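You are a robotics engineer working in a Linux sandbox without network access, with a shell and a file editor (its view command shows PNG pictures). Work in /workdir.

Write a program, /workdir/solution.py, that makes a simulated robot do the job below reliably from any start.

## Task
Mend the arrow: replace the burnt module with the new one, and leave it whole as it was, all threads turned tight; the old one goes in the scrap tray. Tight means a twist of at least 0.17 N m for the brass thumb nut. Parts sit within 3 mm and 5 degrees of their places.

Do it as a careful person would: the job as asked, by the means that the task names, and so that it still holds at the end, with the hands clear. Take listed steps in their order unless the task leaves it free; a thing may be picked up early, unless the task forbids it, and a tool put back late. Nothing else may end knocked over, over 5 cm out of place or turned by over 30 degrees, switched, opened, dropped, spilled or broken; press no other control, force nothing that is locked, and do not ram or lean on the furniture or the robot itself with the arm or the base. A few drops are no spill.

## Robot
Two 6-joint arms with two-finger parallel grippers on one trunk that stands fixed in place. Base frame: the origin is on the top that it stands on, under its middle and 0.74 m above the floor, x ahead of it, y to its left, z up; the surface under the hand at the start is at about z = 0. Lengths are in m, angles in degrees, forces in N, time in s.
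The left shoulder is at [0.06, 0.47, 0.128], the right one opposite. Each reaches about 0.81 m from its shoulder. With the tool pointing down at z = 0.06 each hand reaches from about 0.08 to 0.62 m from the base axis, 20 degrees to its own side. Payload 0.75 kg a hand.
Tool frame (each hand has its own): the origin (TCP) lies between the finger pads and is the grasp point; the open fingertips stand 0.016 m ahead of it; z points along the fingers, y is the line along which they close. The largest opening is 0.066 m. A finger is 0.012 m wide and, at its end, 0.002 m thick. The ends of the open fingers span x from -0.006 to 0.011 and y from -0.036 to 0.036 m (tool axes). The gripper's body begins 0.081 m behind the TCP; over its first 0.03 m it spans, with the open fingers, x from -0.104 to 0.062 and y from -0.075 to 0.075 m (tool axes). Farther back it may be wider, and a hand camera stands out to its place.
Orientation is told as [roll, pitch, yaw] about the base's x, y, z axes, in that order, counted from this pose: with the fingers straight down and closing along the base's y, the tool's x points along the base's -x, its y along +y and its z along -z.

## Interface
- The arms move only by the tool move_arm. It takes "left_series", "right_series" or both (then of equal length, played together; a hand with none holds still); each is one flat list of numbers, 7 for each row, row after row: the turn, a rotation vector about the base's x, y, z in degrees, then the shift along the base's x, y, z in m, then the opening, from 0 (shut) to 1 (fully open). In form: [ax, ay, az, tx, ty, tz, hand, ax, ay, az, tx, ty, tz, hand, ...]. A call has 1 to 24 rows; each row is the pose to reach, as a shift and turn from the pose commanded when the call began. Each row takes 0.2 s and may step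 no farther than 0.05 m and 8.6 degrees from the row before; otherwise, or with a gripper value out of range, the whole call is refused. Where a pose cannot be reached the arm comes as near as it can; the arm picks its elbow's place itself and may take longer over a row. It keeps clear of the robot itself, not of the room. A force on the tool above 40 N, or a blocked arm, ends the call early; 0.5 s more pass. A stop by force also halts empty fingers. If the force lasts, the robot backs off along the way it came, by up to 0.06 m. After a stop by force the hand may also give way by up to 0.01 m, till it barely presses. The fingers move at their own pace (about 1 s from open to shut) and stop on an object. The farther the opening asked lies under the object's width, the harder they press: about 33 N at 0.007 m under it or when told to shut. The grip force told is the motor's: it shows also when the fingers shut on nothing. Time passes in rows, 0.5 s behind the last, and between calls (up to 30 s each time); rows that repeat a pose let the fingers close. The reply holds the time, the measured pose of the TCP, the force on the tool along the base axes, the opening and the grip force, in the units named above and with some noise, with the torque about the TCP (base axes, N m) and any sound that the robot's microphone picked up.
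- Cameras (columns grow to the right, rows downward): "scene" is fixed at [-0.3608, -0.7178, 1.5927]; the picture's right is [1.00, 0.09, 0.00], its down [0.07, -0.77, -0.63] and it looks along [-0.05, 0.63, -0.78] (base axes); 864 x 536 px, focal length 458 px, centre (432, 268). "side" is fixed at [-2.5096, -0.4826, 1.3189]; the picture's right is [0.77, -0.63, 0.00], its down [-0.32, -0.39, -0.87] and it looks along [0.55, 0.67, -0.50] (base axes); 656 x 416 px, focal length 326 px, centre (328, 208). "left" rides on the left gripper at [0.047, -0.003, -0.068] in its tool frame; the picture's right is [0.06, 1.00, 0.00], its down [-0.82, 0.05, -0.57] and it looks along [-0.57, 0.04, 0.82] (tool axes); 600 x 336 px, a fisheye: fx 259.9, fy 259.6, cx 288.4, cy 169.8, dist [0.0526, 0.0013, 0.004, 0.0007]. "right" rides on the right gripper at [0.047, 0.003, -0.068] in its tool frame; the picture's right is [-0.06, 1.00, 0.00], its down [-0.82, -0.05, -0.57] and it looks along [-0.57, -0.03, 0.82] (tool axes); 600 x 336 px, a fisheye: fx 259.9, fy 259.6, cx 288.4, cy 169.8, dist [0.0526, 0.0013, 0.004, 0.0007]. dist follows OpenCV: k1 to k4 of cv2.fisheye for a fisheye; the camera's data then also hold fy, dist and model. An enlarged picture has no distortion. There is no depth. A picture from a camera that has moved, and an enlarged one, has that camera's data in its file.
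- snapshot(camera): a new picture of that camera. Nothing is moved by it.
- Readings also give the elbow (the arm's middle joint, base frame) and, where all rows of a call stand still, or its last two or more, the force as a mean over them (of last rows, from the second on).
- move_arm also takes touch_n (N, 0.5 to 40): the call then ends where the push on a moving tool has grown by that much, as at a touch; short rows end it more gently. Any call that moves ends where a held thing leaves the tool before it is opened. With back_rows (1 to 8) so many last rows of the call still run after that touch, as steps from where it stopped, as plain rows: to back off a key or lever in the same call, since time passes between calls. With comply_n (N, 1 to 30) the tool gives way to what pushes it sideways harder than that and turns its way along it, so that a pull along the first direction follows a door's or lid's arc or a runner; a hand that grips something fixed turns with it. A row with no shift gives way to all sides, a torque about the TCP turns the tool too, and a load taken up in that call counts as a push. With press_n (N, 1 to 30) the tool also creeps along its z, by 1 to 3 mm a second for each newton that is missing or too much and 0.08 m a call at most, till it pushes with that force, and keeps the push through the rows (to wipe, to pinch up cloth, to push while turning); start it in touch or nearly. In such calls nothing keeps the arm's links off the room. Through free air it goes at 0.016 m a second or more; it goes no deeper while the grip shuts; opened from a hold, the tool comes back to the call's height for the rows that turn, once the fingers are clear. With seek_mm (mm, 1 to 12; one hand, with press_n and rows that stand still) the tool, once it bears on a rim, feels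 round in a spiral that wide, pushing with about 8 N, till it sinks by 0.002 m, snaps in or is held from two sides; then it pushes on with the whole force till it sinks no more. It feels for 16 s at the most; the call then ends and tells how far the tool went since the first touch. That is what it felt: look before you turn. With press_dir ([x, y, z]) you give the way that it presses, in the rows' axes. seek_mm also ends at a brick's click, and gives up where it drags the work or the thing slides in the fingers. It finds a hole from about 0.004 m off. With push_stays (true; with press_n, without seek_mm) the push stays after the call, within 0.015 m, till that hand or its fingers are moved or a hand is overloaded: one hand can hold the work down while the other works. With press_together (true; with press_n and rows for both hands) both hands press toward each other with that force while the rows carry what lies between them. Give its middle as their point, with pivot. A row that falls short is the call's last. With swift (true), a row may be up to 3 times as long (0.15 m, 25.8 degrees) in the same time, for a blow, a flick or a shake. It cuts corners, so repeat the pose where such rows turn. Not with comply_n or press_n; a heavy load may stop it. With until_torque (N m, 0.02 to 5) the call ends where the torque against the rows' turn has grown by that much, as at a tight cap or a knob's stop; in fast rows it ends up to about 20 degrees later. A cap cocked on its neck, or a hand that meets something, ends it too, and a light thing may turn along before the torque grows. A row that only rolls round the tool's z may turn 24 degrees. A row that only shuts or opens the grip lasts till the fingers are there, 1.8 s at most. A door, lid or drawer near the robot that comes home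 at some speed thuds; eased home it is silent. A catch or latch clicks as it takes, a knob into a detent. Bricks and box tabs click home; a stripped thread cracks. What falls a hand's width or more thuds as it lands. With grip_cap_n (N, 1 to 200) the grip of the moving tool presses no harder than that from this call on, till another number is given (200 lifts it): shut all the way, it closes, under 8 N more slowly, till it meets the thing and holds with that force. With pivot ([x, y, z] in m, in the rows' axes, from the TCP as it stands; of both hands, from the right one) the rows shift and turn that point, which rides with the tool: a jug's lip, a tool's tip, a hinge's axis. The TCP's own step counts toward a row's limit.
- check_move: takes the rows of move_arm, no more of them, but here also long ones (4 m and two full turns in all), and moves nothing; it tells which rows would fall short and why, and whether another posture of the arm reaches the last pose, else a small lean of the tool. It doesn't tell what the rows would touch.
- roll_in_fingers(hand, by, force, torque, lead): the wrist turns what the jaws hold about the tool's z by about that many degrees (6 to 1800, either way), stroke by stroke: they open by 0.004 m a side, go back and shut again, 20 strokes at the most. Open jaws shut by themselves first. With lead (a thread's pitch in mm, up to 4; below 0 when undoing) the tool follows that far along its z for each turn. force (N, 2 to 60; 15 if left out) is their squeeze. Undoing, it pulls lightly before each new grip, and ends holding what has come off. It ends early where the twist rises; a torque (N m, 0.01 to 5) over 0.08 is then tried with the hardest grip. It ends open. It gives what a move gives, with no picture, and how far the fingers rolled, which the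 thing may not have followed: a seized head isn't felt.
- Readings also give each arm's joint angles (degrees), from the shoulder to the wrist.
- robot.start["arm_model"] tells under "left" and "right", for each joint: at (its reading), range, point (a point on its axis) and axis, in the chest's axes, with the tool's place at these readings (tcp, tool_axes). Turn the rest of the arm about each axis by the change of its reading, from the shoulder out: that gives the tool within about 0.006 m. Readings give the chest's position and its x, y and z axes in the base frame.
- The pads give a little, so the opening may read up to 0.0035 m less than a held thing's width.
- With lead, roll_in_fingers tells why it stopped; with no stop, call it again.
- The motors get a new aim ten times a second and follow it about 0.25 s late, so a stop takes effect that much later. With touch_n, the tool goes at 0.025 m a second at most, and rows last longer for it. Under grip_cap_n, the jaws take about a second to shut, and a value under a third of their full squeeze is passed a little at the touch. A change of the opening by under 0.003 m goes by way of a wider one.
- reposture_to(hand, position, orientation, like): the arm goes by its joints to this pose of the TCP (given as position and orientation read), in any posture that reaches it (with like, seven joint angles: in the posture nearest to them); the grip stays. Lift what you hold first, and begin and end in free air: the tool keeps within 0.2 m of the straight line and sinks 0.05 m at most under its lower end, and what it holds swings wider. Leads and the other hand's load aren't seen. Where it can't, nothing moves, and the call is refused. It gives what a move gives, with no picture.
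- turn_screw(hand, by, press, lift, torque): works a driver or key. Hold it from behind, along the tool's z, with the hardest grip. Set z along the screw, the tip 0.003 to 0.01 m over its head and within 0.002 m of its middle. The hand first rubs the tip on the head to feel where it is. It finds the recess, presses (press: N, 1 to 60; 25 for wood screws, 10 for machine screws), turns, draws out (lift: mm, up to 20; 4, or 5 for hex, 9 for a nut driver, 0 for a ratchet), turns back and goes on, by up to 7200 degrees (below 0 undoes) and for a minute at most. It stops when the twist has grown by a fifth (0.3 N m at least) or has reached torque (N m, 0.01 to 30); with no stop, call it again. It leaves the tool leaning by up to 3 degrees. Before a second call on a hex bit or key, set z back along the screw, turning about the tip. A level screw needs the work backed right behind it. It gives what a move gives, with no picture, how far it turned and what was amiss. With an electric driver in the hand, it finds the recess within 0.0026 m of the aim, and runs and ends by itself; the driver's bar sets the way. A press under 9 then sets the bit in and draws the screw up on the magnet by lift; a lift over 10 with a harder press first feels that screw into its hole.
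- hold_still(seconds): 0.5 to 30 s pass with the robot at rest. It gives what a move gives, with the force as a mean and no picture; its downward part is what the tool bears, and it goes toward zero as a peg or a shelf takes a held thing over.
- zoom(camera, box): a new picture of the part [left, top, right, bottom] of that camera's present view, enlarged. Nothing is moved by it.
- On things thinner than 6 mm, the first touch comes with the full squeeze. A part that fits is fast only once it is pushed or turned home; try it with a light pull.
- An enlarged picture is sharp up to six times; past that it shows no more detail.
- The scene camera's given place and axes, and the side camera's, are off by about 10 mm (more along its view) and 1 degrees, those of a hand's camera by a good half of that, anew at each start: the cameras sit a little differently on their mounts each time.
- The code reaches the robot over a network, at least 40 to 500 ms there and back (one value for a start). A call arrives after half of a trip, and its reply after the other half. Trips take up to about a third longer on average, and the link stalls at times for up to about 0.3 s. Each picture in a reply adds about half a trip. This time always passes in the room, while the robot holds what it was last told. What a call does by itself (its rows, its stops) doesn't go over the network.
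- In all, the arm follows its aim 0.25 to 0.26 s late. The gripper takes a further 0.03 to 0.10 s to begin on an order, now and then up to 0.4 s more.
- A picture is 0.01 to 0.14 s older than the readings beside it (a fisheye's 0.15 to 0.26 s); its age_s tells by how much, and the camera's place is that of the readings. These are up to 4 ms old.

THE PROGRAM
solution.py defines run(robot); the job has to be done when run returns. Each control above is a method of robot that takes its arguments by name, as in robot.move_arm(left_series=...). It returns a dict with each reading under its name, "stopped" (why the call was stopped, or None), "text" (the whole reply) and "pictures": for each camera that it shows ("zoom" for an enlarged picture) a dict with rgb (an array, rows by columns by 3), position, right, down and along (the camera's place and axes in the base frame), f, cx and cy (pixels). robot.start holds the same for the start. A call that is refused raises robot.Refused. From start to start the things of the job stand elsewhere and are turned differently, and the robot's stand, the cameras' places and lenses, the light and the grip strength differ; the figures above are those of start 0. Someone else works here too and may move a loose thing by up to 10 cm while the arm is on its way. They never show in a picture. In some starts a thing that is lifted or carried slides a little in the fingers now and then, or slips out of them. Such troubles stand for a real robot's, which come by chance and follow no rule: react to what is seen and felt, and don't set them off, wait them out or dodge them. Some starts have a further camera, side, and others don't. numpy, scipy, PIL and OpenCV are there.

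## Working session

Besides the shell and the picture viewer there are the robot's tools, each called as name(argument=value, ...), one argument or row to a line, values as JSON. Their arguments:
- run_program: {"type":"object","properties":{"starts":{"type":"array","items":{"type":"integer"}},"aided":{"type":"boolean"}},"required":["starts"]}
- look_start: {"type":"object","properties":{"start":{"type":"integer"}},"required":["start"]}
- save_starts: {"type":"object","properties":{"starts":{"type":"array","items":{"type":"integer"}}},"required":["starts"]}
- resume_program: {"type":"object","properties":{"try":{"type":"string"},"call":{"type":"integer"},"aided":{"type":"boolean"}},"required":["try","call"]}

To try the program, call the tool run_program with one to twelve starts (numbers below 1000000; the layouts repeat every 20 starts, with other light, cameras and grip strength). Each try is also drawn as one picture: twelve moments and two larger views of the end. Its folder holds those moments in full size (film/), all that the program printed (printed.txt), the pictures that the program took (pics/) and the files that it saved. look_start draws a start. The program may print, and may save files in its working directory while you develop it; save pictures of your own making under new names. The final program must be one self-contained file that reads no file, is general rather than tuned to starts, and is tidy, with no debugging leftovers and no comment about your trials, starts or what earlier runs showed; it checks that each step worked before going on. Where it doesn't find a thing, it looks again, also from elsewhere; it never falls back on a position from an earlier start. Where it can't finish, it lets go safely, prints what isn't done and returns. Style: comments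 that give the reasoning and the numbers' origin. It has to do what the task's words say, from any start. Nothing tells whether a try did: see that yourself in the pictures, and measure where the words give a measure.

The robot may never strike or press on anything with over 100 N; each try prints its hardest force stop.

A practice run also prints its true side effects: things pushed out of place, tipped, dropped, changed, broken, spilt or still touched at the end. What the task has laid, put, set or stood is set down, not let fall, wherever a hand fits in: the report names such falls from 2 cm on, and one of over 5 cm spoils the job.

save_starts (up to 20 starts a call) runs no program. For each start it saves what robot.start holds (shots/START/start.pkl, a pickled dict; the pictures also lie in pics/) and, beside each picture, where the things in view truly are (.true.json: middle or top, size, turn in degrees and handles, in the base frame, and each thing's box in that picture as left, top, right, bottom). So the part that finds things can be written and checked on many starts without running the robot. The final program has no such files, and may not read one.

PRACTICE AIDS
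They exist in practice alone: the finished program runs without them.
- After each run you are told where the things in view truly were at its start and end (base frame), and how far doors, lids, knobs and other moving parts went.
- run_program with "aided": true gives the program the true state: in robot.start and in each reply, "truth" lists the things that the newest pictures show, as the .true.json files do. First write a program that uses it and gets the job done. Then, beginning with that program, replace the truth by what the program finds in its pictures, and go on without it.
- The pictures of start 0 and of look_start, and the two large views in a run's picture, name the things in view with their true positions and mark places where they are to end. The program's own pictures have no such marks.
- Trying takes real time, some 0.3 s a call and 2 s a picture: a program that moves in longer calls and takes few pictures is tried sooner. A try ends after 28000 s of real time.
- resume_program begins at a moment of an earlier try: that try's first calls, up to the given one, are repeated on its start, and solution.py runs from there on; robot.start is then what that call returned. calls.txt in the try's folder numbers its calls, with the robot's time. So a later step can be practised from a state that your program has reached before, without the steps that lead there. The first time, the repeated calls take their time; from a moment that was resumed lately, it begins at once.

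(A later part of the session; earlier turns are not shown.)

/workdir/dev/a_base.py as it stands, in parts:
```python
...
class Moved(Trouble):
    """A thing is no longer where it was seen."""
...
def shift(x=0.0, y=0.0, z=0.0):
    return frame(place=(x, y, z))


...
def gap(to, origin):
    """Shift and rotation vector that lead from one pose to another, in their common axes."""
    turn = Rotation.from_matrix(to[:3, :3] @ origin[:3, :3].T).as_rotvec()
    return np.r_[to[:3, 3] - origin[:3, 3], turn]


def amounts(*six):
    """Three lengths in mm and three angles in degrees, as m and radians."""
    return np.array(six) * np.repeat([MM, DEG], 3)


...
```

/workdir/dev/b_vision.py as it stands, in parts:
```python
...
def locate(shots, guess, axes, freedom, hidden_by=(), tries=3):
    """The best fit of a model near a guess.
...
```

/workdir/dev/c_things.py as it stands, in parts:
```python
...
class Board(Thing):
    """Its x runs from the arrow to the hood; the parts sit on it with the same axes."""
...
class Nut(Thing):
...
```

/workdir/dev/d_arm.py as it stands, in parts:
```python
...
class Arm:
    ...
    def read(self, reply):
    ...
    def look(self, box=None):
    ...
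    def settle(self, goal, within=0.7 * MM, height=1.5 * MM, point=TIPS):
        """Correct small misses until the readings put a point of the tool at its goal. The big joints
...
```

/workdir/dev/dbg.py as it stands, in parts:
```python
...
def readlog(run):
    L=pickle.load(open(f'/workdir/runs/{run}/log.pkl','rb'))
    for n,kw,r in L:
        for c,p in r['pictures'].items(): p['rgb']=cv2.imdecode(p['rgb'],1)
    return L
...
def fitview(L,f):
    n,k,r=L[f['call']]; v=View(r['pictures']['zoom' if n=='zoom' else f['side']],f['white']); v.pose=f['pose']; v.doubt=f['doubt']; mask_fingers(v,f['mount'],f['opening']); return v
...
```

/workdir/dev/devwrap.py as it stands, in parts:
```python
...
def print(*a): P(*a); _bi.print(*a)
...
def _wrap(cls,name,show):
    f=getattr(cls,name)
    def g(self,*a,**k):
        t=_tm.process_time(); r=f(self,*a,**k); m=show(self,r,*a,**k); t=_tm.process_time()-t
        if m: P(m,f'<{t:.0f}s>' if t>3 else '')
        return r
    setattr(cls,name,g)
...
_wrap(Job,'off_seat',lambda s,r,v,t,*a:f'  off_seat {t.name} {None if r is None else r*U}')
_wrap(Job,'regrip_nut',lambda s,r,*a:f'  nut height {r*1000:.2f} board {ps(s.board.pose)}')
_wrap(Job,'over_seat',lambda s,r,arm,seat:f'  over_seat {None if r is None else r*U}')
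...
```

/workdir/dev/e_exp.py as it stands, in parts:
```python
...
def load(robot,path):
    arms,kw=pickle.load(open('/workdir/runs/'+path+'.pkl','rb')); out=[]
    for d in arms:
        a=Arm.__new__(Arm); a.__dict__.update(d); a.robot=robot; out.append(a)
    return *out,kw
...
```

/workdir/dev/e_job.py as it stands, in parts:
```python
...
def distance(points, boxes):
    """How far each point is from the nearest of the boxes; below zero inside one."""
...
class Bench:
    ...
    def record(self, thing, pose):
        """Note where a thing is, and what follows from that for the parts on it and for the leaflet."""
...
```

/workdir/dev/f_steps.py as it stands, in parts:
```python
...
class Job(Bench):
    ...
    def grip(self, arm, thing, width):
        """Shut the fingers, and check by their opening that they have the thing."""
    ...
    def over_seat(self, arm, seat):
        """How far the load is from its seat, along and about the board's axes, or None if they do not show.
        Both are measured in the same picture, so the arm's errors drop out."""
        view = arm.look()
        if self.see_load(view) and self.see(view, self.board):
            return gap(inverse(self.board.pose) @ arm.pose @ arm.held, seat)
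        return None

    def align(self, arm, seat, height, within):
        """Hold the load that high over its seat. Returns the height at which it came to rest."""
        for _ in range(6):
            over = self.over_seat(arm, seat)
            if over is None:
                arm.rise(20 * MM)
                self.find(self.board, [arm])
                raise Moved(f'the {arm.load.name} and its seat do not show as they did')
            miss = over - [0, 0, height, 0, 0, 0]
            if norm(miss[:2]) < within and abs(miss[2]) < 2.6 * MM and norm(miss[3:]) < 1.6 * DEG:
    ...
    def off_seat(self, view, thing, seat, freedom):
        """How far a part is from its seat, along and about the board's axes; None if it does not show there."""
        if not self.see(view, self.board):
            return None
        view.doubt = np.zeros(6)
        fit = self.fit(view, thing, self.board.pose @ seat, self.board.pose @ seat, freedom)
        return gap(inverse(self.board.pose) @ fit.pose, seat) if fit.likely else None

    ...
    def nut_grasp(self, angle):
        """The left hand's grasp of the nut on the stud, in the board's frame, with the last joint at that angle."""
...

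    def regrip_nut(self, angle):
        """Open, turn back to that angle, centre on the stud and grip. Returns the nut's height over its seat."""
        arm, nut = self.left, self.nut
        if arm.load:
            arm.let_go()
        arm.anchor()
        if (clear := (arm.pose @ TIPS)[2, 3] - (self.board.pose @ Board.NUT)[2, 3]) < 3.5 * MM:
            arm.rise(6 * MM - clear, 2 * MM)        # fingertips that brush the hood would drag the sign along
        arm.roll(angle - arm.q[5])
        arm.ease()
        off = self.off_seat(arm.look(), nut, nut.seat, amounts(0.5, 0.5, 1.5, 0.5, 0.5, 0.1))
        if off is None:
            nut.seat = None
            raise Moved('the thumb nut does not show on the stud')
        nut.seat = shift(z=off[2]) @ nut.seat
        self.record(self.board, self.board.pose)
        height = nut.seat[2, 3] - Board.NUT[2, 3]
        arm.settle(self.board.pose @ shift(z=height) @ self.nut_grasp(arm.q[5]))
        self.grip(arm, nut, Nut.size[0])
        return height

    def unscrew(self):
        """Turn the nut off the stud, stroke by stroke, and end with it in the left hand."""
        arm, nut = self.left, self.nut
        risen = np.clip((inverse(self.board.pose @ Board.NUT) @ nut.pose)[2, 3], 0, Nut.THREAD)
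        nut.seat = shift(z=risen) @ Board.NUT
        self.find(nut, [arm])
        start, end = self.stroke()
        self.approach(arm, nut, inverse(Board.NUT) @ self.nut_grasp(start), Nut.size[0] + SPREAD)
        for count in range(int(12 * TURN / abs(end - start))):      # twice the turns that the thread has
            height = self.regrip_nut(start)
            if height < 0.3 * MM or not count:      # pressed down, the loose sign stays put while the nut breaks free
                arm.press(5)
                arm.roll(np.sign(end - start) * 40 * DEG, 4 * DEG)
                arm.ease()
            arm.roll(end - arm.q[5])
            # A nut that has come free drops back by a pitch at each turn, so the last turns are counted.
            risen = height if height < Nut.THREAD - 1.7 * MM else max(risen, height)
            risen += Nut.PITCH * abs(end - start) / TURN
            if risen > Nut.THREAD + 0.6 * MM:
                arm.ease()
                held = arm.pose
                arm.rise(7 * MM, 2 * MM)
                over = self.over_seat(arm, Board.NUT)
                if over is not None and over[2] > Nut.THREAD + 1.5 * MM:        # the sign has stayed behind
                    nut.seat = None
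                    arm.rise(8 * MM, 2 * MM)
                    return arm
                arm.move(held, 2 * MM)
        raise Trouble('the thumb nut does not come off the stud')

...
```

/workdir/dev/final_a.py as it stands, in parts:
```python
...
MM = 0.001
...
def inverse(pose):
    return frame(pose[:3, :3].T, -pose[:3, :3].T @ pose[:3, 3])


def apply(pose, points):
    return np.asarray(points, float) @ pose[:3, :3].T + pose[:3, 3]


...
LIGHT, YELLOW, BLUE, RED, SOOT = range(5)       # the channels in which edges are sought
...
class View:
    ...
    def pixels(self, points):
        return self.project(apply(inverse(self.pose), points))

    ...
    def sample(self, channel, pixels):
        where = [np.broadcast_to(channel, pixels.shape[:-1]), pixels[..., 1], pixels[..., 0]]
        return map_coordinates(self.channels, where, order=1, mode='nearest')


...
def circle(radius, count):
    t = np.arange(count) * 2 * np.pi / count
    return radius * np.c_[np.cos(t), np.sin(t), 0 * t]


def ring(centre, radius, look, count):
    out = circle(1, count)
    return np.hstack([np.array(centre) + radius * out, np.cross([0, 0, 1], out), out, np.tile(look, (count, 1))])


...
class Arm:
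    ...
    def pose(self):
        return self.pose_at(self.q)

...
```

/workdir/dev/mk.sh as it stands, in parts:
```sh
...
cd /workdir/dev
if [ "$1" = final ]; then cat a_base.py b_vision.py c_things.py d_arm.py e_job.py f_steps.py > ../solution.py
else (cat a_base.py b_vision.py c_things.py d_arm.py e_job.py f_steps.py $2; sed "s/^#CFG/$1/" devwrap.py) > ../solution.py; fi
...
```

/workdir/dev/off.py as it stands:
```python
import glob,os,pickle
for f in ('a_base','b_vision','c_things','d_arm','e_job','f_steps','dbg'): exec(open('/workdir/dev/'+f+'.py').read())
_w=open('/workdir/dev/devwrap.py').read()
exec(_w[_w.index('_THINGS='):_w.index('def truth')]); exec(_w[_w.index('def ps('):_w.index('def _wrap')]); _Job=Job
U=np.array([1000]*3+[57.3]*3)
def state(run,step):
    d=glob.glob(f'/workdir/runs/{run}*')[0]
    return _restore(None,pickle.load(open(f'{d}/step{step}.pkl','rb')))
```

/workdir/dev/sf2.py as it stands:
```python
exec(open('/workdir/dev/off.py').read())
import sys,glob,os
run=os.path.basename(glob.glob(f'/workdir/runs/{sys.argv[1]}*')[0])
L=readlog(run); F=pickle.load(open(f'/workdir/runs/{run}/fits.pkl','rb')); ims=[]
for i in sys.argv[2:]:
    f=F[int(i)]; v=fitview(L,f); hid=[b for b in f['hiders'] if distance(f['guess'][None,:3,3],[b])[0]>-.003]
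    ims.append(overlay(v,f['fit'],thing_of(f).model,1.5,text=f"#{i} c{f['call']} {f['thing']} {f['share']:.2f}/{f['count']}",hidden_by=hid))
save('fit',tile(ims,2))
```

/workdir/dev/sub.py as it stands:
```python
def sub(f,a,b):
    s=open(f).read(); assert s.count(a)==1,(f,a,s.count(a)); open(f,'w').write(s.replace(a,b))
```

View /workdir/pics/fit.png

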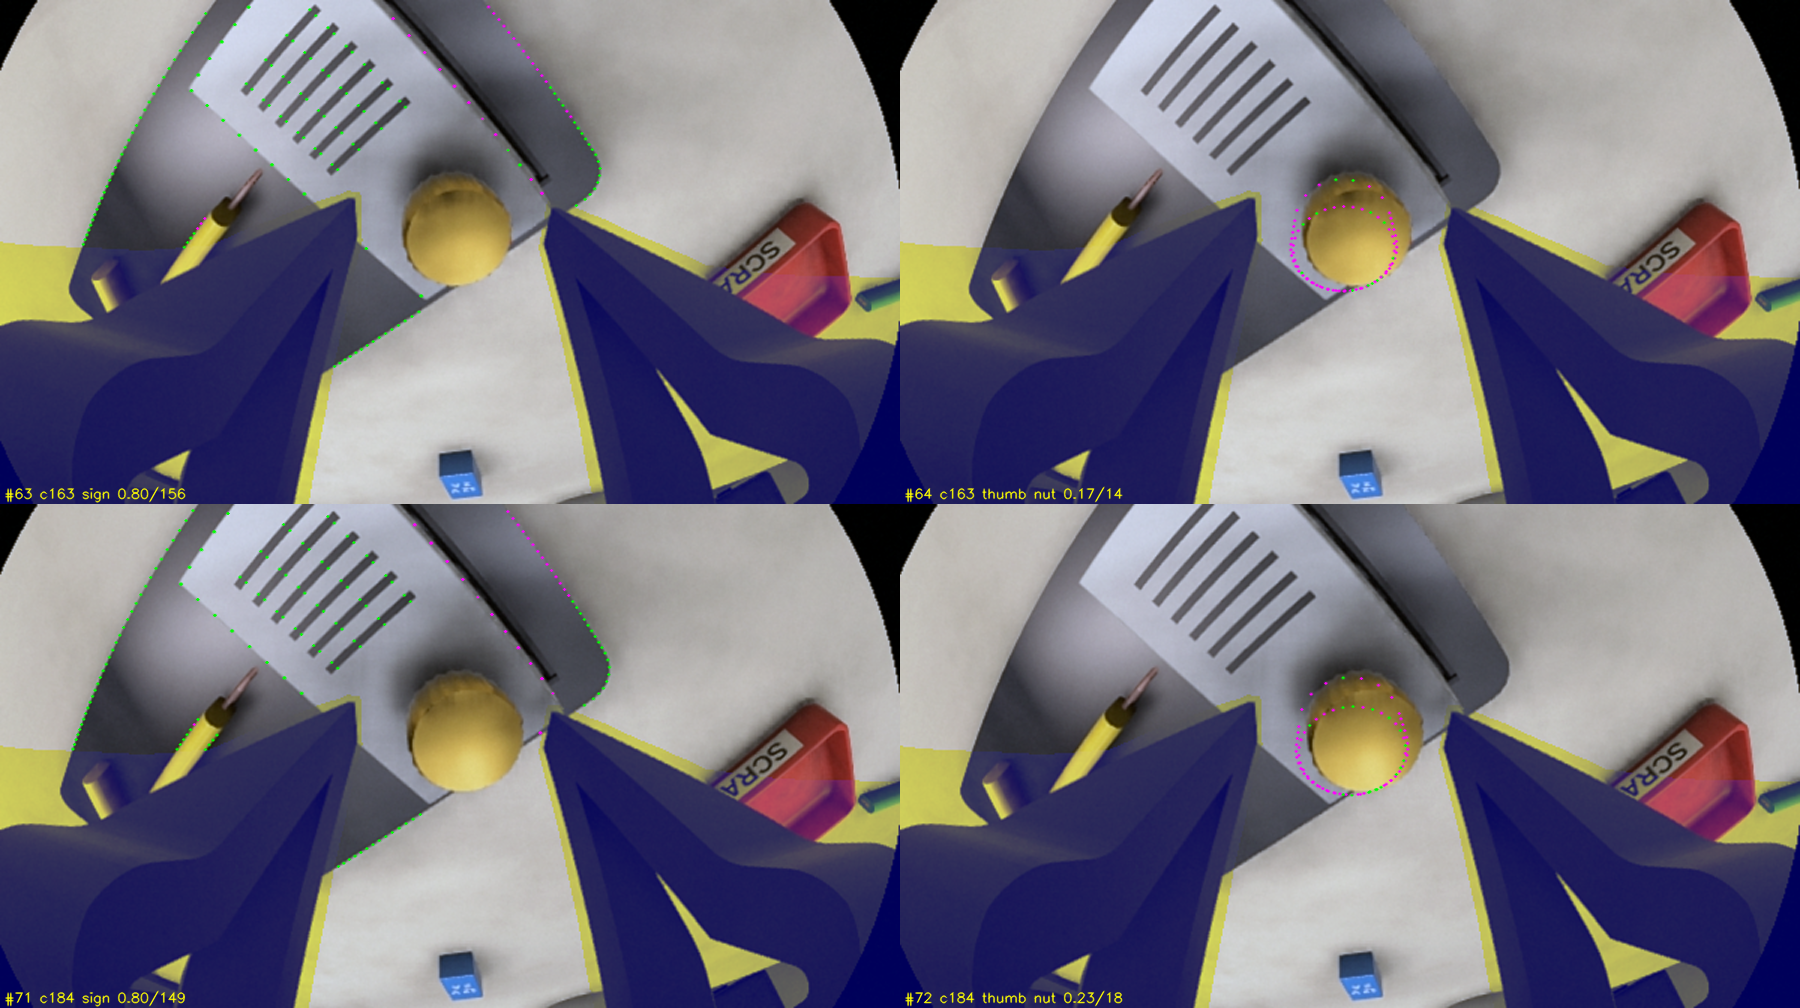

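```bash
cd /workdir/dev; mkdir -p bak7; cp a_base.py b_vision.py c_things.py d_arm.py e_job.py f_steps.py devwrap.py bak7/
cat > e1.py <<'EOF'
exec(open('sub.py').read())
sub('f_steps.py','''    def regrip_nut(self, angle):
        """Open, turn back to that angle, centre on the stud and grip. Returns the nut's height over its seat."""
''','''    def regrip_nut(self, angle, undoing=False):
        """Open, turn back to that angle, centre on the nut and grip. Returns how far it has risen along the thread."""
''')
sub('f_steps.py','''        off = self.off_seat(arm.look(), nut, nut.seat, amounts(0.5, 0.5, 1.5, 0.5, 0.5, 0.1))
        if off is None:
            nut.seat = None
            raise Moved('the thumb nut does not show on the stud')
        nut.seat = shift(z=off[2]) @ nut.seat
        self.record(self.board, self.board.pose)
        height = nut.seat[2, 3] - Board.NUT[2, 3]
        arm.settle(self.board.pose @ shift(z=height) @ self.nut_grasp(arm.q[5]))
        self.grip(arm, nut, Nut.size[0])
        return height
''','''        view = arm.look()
        off = self.off_seat(view, nut, nut.seat, amounts(0.5, 0.5, 1.5, 0.5, 0.5, 0.1))
        if perched := undoing and off is None:      # once off its thread, it can tilt aside on the stud's end
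            off = self.off_seat(view, nut, nut.seat, amounts(3, 3, 2, 10, 10, 0.1))
        if off is None:
            nut.seat = None
            raise Moved('the thumb nut does not show on the stud')
        nut.seat = (shift(*off[:3]) if perched else shift(z=off[2])) @ nut.seat
        self.record(self.board, self.board.pose)
        risen = nut.seat[:3, 3] - Board.NUT[:3, 3]
        arm.settle(self.board.pose @ shift(*risen) @ self.nut_grasp(arm.q[5]))
        self.grip(arm, nut, Nut.size[0])
        return Nut.THREAD + Nut.PITCH if perched else risen[2]
''')
sub('f_steps.py','''            height = self.regrip_nut(start)
            if height < 0.3''','''            height = self.regrip_nut(start, undoing=True)
            if height < 0.3''')
sub('devwrap.py',"_wrap(Job,'regrip_nut',lambda s,r,*a:","_wrap(Job,'regrip_nut',lambda s,r,*a,**k:")
EOF
python3 e1.py
cat > t90.py <<'EOF'
exec(open('/workdir/dev/off.py').read())
run='053_start717'; L=readlog(run); F=pickle.load(open(f'/workdir/runs/{run}/fits.pkl','rb')); ims=[]
for i,f in enumerate(F):
    if f['thing']=='thumb nut' and f['share']<.6 and f['freedom'][0]<.0006 and f['freedom'][2]>.001:
        v=fitview(L,f); hid=[b for b in f['hiders'] if distance(f['guess'][None,:3,3],[b])[0]>-.003]
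        r=locate([(v,Nut().model)],f['guess'],f['pivot'],amounts(3,3,2,10,10,.1),hid)
        print(i,f['call'],f['share'],r.share,r.count,gap(r.pose,f['guess'])*U)
EOF
python3 t90.py; python3 sf2.py 053_start715 169 170 173 174; grep -n "Trying\|Stopped\|CHECKPOINT" ../runs/053_start715/trace.txt | cut -c1-150
```

```text
64 163 0.1728395061728395 0.5375 43 [ 1.12 -2.58 -0.17  2.17 -1.55  0.02]
72 184 0.225 0.8 64 [ 0.69 -2.27  1.5   6.95  8.17 -0.04]
82 207 0.2125 0.8375 67 [ 1.04 -2.02  1.01  7.66  6.62 -0.01]
90 225 0.2125 0.8125 65 [ 0.52 -2.09  1.66  6.51  7.4  -0.02]
98 241 0.2 0.825 66 [ 0.51 -1.9   1.26  6.54  7.07 -0.05]
106 255 0.175 0.825 66 [ 0.71 -2.18  1.71  7.15  7.96 -0.03]
114 269 0.1875 0.825 66 [ 0.67 -2.14  1.92  6.72  7.71 -0.01]
124 283 0.225 0.6296296296296297 51 [-2.34 -2.63  2.17  0.27 -0.   -0.  ]
132 298 0.15 0.7654320987654321 62 [-0.13 -2.07  1.56  5.44  7.52 -0.05]
140 320 0.175 0.8375 67 [ 0.65 -2.27  1.81  6.64  7.76 -0.03]
69:[55] CHECKPOINT 0 survey 
181:[197] Trying again: the thumb nut slipped out of the fingers.
199:[212] Trying again: the thumb nut slipped out of the fingers.
283:[293] Trying again: the thumb nut was moved.
290:[298] Trying again: the thumb nut was moved.
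297:[303] Trying again: the thumb nut was moved.
304:[308] Trying again: the thumb nut was moved.
311:[313] Trying again: the thumb nut was moved.
318:[318] Trying again: the thumb nut was moved.
325:[323] Trying again: the thumb nut was moved.
360:[332] Stopped: the thumb nut was moved. Not done: taking off the thumb nut; taking off the hood; putting the burnt module in the scrap tray; fitti
```

View /workdir/pics/fit.png

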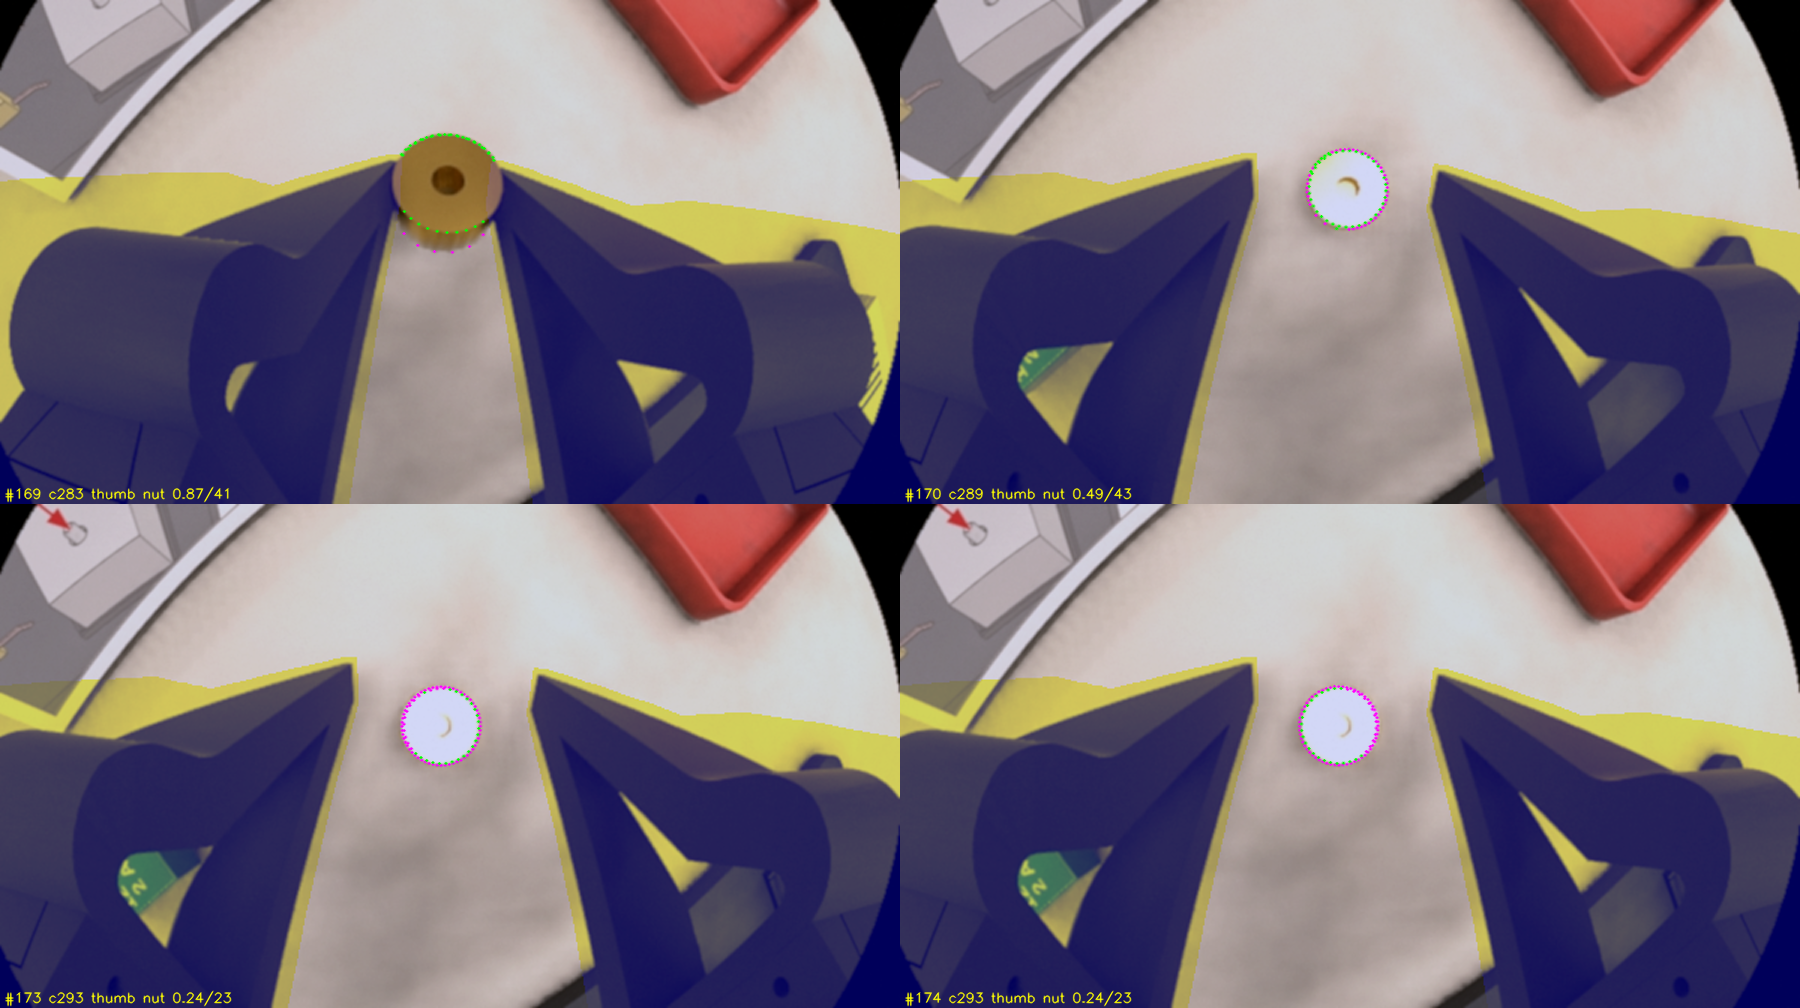

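```bash
cd /workdir/dev; cat > t91.py <<'EOF'
exec(open('/workdir/dev/off.py').read())
import sys
from multiprocessing import Pool
def glaring(eye,r=11.8,step=.08):
    near=.014*(eye[2]>.007)
    return ring([0,0,near],r*MM,(LIGHT,-1,step),48)
def work(d):
    run=os.path.basename(d); out=[]
    try: F=pickle.load(open(f'{d}/fits.pkl','rb'))
    except Exception: return out
    idx=[i for i,f in enumerate(F) if f['thing']=='thumb nut' and f['share']<.6]
    if not idx: return out
    L=readlog(run)
    for i in idx:
        f=F[i]
        try: v=fitview(L,f)
        except Exception: continue
        hid=[b for b in f['hiders'] if distance(f['guess'][None,:3,3],[b])[0]>-.003]
        r=locate([(v,glaring)],f['guess'],f['pivot'],f['freedom'],hid)
        c=v.sample(LIGHT,v.pixels(apply(r.pose,circle(.007,12)+[0,0,.014*(apply(inverse(r.pose),v.pose[:3,3])[2]>.007)])))
        out.append((run,i,round(f['share'],2),round(r.share,2),r.count,np.round(gap(r.pose,f['guess'])*U,1),round(float(np.median(c)),2)))
    return out
if __name__=='__main__':
    cv2.setNumThreads(1)
    ds=sorted(d for p in ('03[5-9]','04[0-7]','05[0-3]') for d in glob.glob(f'/workdir/runs/{p}_*'))
    with Pool(4) as p: R=[x for o in p.imap_unordered(work,ds) for x in o]
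    print(len(R))
    for x in sorted(R,key=lambda x:-x[3])[:45]: print(*x)
EOF
nproc; time OMP_NUM_THREADS=1 timeout 560 python3 t91.py
```

```text
2
188
042_start300 75 0.58 1.0 34 [ 0.2  0.9 -3.9  1.1  3.2  0. ] 1.09
053_start715 170 0.49 1.0 48 [ 0.5 -1.4  0.2 -0.  -0.   0. ] 1.06
053_start715 171 0.46 1.0 48 [ 0.5 -1.4  0.2 -0.  -0.   0. ] 1.06
053_start715 173 0.24 1.0 48 [ 0.5  0.3  1.  -0.  -0.  -0. ] 1.07
053_start715 174 0.24 1.0 48 [ 0.5  0.3  1.  -0.   0.  -0. ] 1.07
053_start715 176 0.38 1.0 48 [-0.1  0.4  0.6  0.   0.  -0. ] 1.05
053_start715 177 0.38 1.0 48 [-0.1  0.4  0.6 -0.   0.  -0. ] 1.05
053_start715 179 0.19 1.0 48 [-0.1  0.6  1.6 -0.   0.  -0. ] 1.07
053_start715 180 0.2 1.0 48 [-0.1  0.6  1.6 -0.   0.  -0.1] 1.07
053_start715 182 0.23 1.0 48 [ 0.1  0.6  1.3 -0.   0.  -0. ] 1.07
053_start715 183 0.22 1.0 48 [ 0.1  0.6  1.3 -0.   0.  -0.1] 1.07
053_start715 185 0.19 1.0 48 [ 0.1  0.9  1.6 -0.   0.  -0. ] 1.07
053_start715 186 0.2 1.0 48 [ 0.1  0.9  1.6 -0.   0.  -0.1] 1.07
053_start715 188 0.22 1.0 48 [-0.3  0.6  1.5  0.   0.  -0. ] 1.07
053_start715 189 0.22 1.0 48 [-0.3  0.6  1.5 -0.   0.  -0.1] 1.07
053_start715 191 0.38 1.0 48 [-0.1  0.5  0.7  0.   0.  -0. ] 1.06
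053_start715 192 0.3 1.0 48 [-0.1  0.5  0.7 -0.   0.  -0. ] 1.06
053_start715 194 0.38 1.0 48 [ 0.1  0.4  0.7  0.   0.  -0. ] 1.06
053_start715 195 0.35 1.0 48 [ 0.1  0.4  0.7 -0.   0.  -0. ] 1.06
045_start407 53 0.44 0.77 37 [ 5.6 -6.3  0.4 -0.  -0.   0. ] 0.92
040_start212 60 0.42 0.75 36 [ -2.9  -3.7   4.8   0.6 -19.8   1.3] 0.91
045_start407 51 0.52 0.75 36 [-23.6  -0.8   0.8   0.1   0.1  -0.2] 0.92
041_start212 3 0.39 0.65 31 [ -3.   -3.1   5.2  -0.1 -19.3   1.3] 0.88
040_start212 69 0.51 0.64 23 [-0.5 -5.1  0.6 -0.1  0.   5.7] 0.45
042_start319 78 0.59 0.6 24 [-6.   0.3  0.   0.   0.1 -4.3] 0.75
045_start407 60 0.43 0.58 28 [13.9 -0.2 -3.7 -4.6 -7.1 26.4] 0.86
053_start715 115 0.59 0.55 23 [ 5.9 -3.2 -1.4 -0.1 -0.2 -0. ] 0.45
053_start715 111 0.4 0.54 26 [  0.6  -4.2   0.6  -0.1  -0.1 -10.8] 0.8
042_start319 86 0.42 0.52 25 [-4.6 -1.   0.5 -0.   0.1  1. ] 0.68
042_start319 92 0.44 0.46 22 [ 3.  -0.1  0.4 -0.  -0.   5.5] 0.75
053_start715 133 0.51 0.46 22 [ 0.3 -2.2 -0.1  1.4 -1.2  0. ] 0.39
042_start300 74 0.42 0.44 14 [-0.3  0.5 -0.2 -0.  -0.   0. ] 1.09
053_start715 104 0.56 0.44 21 [-0.5 -1.2 -3.1  4.5 -6.5 21.6] 0.54
053_start715 134 0.43 0.44 21 [ 3.4 -1.4  0.3 -0.  -0.  13.4] 0.74
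040_start212 58 0.45 0.42 20 [-0.2  0.  -0.2 -1.1 -5.9 -0. ] 0.5
053_start715 131 0.29 0.42 20 [ 6.6 -0.6  1.9 -0.1 -0.2  0. ] 0.56
041_start212 10 0.29 0.4 18 [ 4.7  0.4 -0.3  0.  -0.1  0. ] 0.45
040_start212 70 0.43 0.4 19 [  5.    1.3  -0.   -0.9   8.7 -11.9] 0.32
041_start212 5 0.45 0.38 18 [-1.4 -1.7 -0.9 -1.8 -1.6  0.1] 0.46
040_start212 59 0.32 0.38 18 [-1.9 -5.6 -0.3 -0.1  0.   0.1] 0.45
040_start212 65 0.27 0.38 18 [ 2.7  2.4 -0.5  0.1 -0.   0. ] 0.43
041_start212 15 0.47 0.35 17 [ 0.3 -2.8  3.7 -2.4 12.1 -0.9] 0.48
042_start319 85 0.51 0.35 17 [-2.5  9.8  3.4 10.7  6.6  2. ] 0.82
053_start715 86 0.33 0.35 17 [-18.1  -3.9   0.   -0.    0.1   0. ] 0.86
053_start715 101 0.51 0.35 17 [-0.9  2.2 -3.3 -4.9  1.1  0.1] 0.49
real	0m37.498s
user	0m59.019s
sys	0m2.460s
```

```bash
cd /workdir/dev; grep -n "perched" f_steps.py; diff <(cat bak7/e_job.py) e_job.py && echo e_job unchanged; cat d_arm.py
```

```text
281:        if perched := undoing and off is None:      # once off its thread, it can tilt aside on the stud's end
286:        nut.seat = (shift(*off[:3]) if perched else shift(z=off[2])) @ nut.seat
291:        return Nut.THREAD + Nut.PITCH if perched else risen[2]
e_job unchanged


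# ---------------------------------------------------------------- the arms

JOINTS = [0, 1, 3, 4, 5, 6]     # the third of the seven listed joints is a dummy
# Measured in slow sweeps: a joint only starts to move once its command leads by this much ...
DEAD_BAND = np.array([0.25, 0.6, 0.25, 0.06, 0.03, 0.2]) * DEG
# ... and beyond that its motor pushes with so many N m for each radian of lead.
STIFFNESS = np.array([100, 190, 240, 100, 100, 11.0])
# The links as arm_model gives them; the upper arm is cranked at the elbow.
UPPER_ARM, FOREARM, HAND, CRANK = 0.3058, 0.3, 0.1997, 11.2 * DEG
FULL_OPENING = 66 * MM
SPREAD = 20 * MM                # open fingers stand this much wider than what they take
TIPS = shift(z=16 * MM)         # the fingertips in the tool's frame
ROLL = np.eye(6)[5]             # the joint that rolls the tool


class Arm:
    """One arm, moved in true poses. The joints' zero errors (`offset`) and the camera's place on
    the hand (`mount`) are measured at the start. `lead` is how far each joint's command is ahead
    of the joint; moves take up the friction's dead band by it, so that small steps come out true.
    `load` is the thing in its fingers, and `held` that thing's pose in the tool's frame."""

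    def __init__(self, robot, side, sounds):
        self.robot, self.side, self.sounds = robot, side, sounds
        model = robot.start['arm_model'][side]
        chest = frame(orthonormal(robot.start['chest axes']), robot.start['chest position'])
        self.at = np.array(model['at'])[JOINTS] * DEG
        self.range = np.array(model['range'])[JOINTS] * DEG
        self.points = apply(chest, np.array(model['point'])[JOINTS])
        self.axes = np.array([chest[:3, :3] @ model['axis'][j] / norm(model['axis'][j]) for j in JOINTS])
        self.home = chest @ frame(orthonormal(model['tool_axes']), model['tcp'])
        self.shoulder = self.points[1]
        self.offset, self.lead, self.grip = np.zeros(6), np.zeros(6), 1.0
        self.other = self.load = self.held = self.width = self.white = None
        self.calibrated = self.pressing = self.adrift = False
        self.q = self.at
        self.read(robot.start)
        self.command = self.joints_for(frame(DOWN[:3, :3], self.pose[:3, 3]), self.q)
        self.mount = inverse(self.pose) @ View(robot.start['pictures'][side]).pose

    def kinematics(self, q):
        """The tool's pose at these joint angles, and its Jacobian."""
        pose, axes, points = np.eye(4), [], []
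        for axis, point, turn in zip(self.axes, self.points,
                                     Rotation.from_rotvec(self.axes * (q - self.at)[:, None]).as_matrix()):
            axes.append(pose[:3, :3] @ axis)
            points.append(apply(pose, point))
            pose = pose @ frame(turn, point - turn @ point)
        pose = pose @ self.home
        return pose, np.hstack([np.cross(axes, pose[:3, 3] - np.array(points)), axes]).T

    def joints_for(self, pose, q):
        for _ in range(40):
            now, jacobian = self.kinematics(q)
            miss = gap(pose, now)
            if abs(miss).max() < 1e-6:
                return q
            step = np.linalg.solve(jacobian.T @ jacobian + 1e-6 * np.eye(6), jacobian.T @ miss)
            q = q + step / max(1.0, abs(step).max() / 0.35)
        return None

    def posture(self, pose):
        """The joint readings that put the tool at a true pose, elbow up, or None if there are none.
        A nearly straight elbow (under 20 degrees) moves the tool too coarsely to count."""
        x, y, z = apply(pose, [0, 0, -HAND]) - self.shoulder
        bend = (x * x + y * y + z * z - UPPER_ARM ** 2 - FOREARM ** 2) / (2 * UPPER_ARM * FOREARM)
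        if abs(bend) >= 1:
            return None
        pan, bend = np.arctan2(y, x), np.arccos(bend)
        lift = np.arctan2(np.hypot(x, y), z) - np.arctan2(FOREARM * np.sin(bend), UPPER_ARM + FOREARM * np.cos(bend))
        hand = (inverse(spin(z=pan) @ spin(y=lift + bend)) @ pose)[:3, :3]
        twist = wrap(2 * np.arctan2(hand[1, 2], hand[0, 2])) / 2
        hand = spin(z=-twist)[:3, :3] @ hand
        pitch, roll, way = np.arctan2(hand[0, 2], hand[2, 2]), np.arctan2(hand[1, 0], hand[1, 1]), self.axes[0, 2]
        q = self.joints_for(pose, np.array([way * pan, lift - CRANK, bend + CRANK, way * twist, pitch, way * roll]))
        if q is None:
            return None
        q = wrap(q - self.offset)
        fits = (q > self.range[:, 0] + 4 * DEG).all() and (q < self.range[:, 1] - 4 * DEG).all()
        return q if fits and q[2] > 20 * DEG else None

    def pose_at(self, q):
        return self.kinematics(q + self.offset)[0]

    @property
    def pose(self):
        return self.pose_at(self.q)

    def read(self, reply):
        angles = np.array(reply[self.side + '_joint angles'])[JOINTS] * DEG
        finer = self.joints_for(read_pose(reply, self.side), angles)     # the pose has more digits
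        self.q = finer if finer is not None and abs(finer - angles).max() < 0.5 * DEG else angles
        self.opening = reply[self.side + '_opening']
        self.force, self.torque = (np.array(reply[self.side + name]) for name in ('_wrist_force', '_wrist_torque'))
        if self.load:
            self.load.pose = self.pose @ self.held

    def call(self, control, **arguments):
        try:
            reply = getattr(self.robot, control)(**arguments)
        except self.robot.Refused as refusal:
            raise Trouble(f'{control} was refused: {refusal}') from refusal
        if reply.get('heard'):
            self.sounds.append(str(reply['heard']))
        if self.side + '_opening' in reply:
            self.read(reply)
            self.other.read(reply)
        return reply

    def look(self, box=None):
        if box is None:
            view = View(self.call('snapshot', camera=self.side)['pictures'][self.side], self.white)
        else:
            view = View(self.call('zoom', camera=self.side, box=box)['pictures']['zoom'], self.white)
        view.arm, view.q, view.pose = self, self.q, self.pose @ self.mount
        view.doubt = amounts(2, 2, 1.5, 0.4, 0.4, 0.4) if self.calibrated else amounts(12, 12, 12, 3.5, 3.5, 3.5)
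        mask_fingers(view, self.mount, self.opening)
        return view

    def send(self, targets, **options):
        """Play joint targets as rows; tells if the twist asked for ended them. Rows count from the
        commanded pose, so that is kept track of; it lies off the readings by the joints' lead and
        by a sag that changes slowly."""
        sag = self.command - self.q - self.lead
        ends, targets = [self.q + self.lead] + list(targets), []
        for a, b in zip(ends, ends[1:]):        # a row may go 0.05 m and 8.6 degrees, a pure roll 24
            d = gap(self.kinematics(b + sag)[0], self.kinematics(a + sag)[0])
            turn = max(norm(d[3:]), abs(b - a).max()) / (7.5 * DEG if abs(b - a)[:5].max() > 1e-9 else 21 * DEG)
            count = int(max(norm(d[:3]) / 0.045, turn)) + 1
            targets += [a + (b - a) * k / count for k in range(1, count + 1)]
        for first in range(0, len(targets), 24):
            origin, rows = self.kinematics(self.command)[0], []
            for q in targets[first:first + 24]:
                d = gap(self.kinematics(q + sag)[0], origin)
                rows += [float(v) for v in (*(d[3:] / DEG), *d[:3], self.grip)]
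            series = {self.side + '_series': rows}
            if self.other.pressing:             # a hand without rows would stop pressing
                series[self.other.side + '_series'] = [0, 0, 0, 0, 0, 0, self.other.grip] * (len(rows) // 7)
            stopped = self.call('move_arm', **series, **options)['stopped'] or ''
            if stopped:
                q, self.adrift, self.other.adrift = self.q, True, True
            self.command, self.lead = q + sag, q - self.q
            if self.load and (self.opening < self.width - 5 * MM or 'held thing' in stopped):
                thing, self.load = self.load, None
                raise Trouble(f'the {thing.name} slipped out of the fingers')
            if 'torque' in stopped:
                return True
            if stopped:
                raise Trouble(stopped)
        return False

    def anchor(self):
        """A stop leaves the command unknown by a degree or two, and a roll would then wobble.
        Sending the arm to a pose makes it known again. It sags by up to 8 mm, so the pose is that much higher."""
        pose = shift(z=8 * MM) @ self.kinematics(self.q)[0]
        if self.adrift and (q := self.joints_for(pose, self.q)) is not None:
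            turn = Rotation.from_matrix(pose[:3, :3] @ DOWN[:3, :3].T).as_euler('xyz', degrees=True)
            with suppress(Trouble):
                self.call('reposture_to', hand=self.side, position=pose[:3, 3].tolist(), orientation=turn.tolist(),
                          like=np.insert(q / DEG, 2, 0).tolist())
                self.command, self.lead, self.adrift = q, np.zeros(6), False

    def ease(self):
        """Take the command back to within the dead band, so that the arm pushes on nothing."""
        self.pressing = False
        if (abs(self.lead) > 1.01 * DEAD_BAND).any():
            self.send([self.q + self.lead * 0.5] + [self.q + np.clip(self.lead, -DEAD_BAND, DEAD_BAND)] * 2)
            self.lead = np.clip(self.lead, -DEAD_BAND, DEAD_BAND)

    def led(self, path):
        """Targets for a path of joint readings: each joint's command leads by its dead band in
        the direction in which it is going."""
        lead, targets = np.clip(self.lead, -DEAD_BAND, DEAD_BAND), []
        for last, q in zip([self.q] + path, path):
            lead = np.clip(lead + 20 * (q - last), -DEAD_BAND, DEAD_BAND)
            targets.append(q + lead)
        return targets

    def follow(self, path, wait=2):
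        """Go through joint readings in free air."""
        start, targets = self.q, self.led(path)
        self.send(targets + targets[-1:] * wait)
        if apart(self.pose, self.pose_at(path[-1])) > (30 if self.calibrated else 50) * MM:
            self.adrift = True
            raise Unreached(f'the {self.side} hand fell short of its goal')
        # A joint that has been dragged along lags by its dead band; the rest is the arm's sag.
        lead = targets[-1] - path[-1]
        dragged = (abs(self.q - start) > 0.12 * DEG) & (abs(lead) > 0.99 * DEAD_BAND) & ((self.q - start) * lead > 0)
        self.lead = np.where(dragged, lead, np.clip(self.lead, -DEAD_BAND, DEAD_BAND))

    def line(self, start, goal, step):
        """Joint readings that take the tool's origin along a straight line. The wrist's joints turn
        evenly on the way, so they stay within their ranges and off the stretched wrist."""
        end = self.posture(goal)
        if end is None:
            raise Unreached(f'the {self.side} hand does not reach {goal[:3, 3].round(3).tolist()}')
        a, b = self.pose_at(start)[:3, 3], goal[:3, 3]
        count = int(max(norm(b - a) / step, abs(end - start).max() / (7 * DEG))) + 1
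        path = []
        for k in range(1, count + 1):
            q = start + (end - start) * k / count
            for _ in range(4):
                pose, jacobian = self.kinematics(q + self.offset)
                q[:3] += np.linalg.solve(jacobian[:3, :3], a + (b - a) * k / count - pose[:3, 3])
            path.append(q)
        return path

    def move(self, goal, step=6 * MM):
        self.follow(self.line(self.q, goal, step))

    def rise(self, height, step=6 * MM):
        self.move(shift(z=height) @ self.pose, step)

    def settle(self, goal, within=0.7 * MM, height=1.5 * MM, point=TIPS):
        """Correct small misses until the readings put a point of the tool at its goal. The big joints
        stick and slip by 1 to 2 mm, so the last of a sideways miss is taken out by leaning the wrist."""
        for _ in range(10):
            miss = gap(goal @ point, self.pose @ point)
            upright = norm(miss[3:5]) < 1.2 * DEG
            if upright and norm(miss[:2]) < within and abs(miss[2]) < height and abs(miss[5]) < 0.7 * DEG:
                return
            if not upright or norm(miss[:2]) > 3.5 * MM:
                self.move(goal, 3 * MM)
                continue
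            pose, jacobian = self.kinematics(self.q + self.offset)
            jacobian[:3] += np.cross(jacobian[3:].T, pose[:3, :3] @ point[:3, 3]).T
            change = np.linalg.solve(jacobian, np.eye(6)[2] * miss[2] * 0.8 * (abs(miss[2]) > height))
            left = miss - jacobian @ change
            change[3:] += np.linalg.solve(jacobian[[0, 1, 5], 3:], left[[0, 1, 5]] * 0.85)
            self.follow([self.q + change], wait=1)

    def set_down(self, depth):
        """Lower the tool until it bears on something that is expected `depth` below it. The arm is
        soft, about 1 N for each mm, so a command a few mm too deep makes a gentle contact."""
        start, reached = self.pose, self.q
        for beyond in (4, 7, 10, 13, 16):
            goal = shift(z=-depth - beyond * MM) @ start
            path = self.line(reached, goal, 2 * MM)
            targets = self.led(path)
            self.send(targets + targets[-1:] * 2)
            reached = path[-1]
            if self.pose[2, 3] - goal[2, 3] > 3 * MM:
                break

    def press(self, force):
        """Push downward with about that many newtons (upward, if below zero) from where the tool is."""
        torques = self.kinematics(self.q + self.offset)[1][2] * -force
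        push = torques / STIFFNESS + DEAD_BAND * np.clip(torques / 0.3, -1, 1)
        self.send(list(np.linspace(self.q + self.lead, self.q + push, 4)[1:]) + [self.q + push])

    def roll(self, angle, step=20 * DEG, **options):
        """Turn the last joint alone by that angle, whatever the others are pushing with."""
        start, count = self.q + self.lead, int(abs(angle) / step) + 1
        return self.send([start + ROLL * angle * min(k / count, 1) for k in range(1, count + 2)], **options)

    def set_grip(self, opening, force=200):
        """Open or shut the fingers where they are; that takes about a second."""
        self.grip = min(1.0, opening / FULL_OPENING)
        if opening:
            self.load = None
        self.send([self.q + self.lead] * 6, grip_cap_n=force)

    def let_go(self):
        self.ease()
        self.set_grip(self.width + SPREAD)
```

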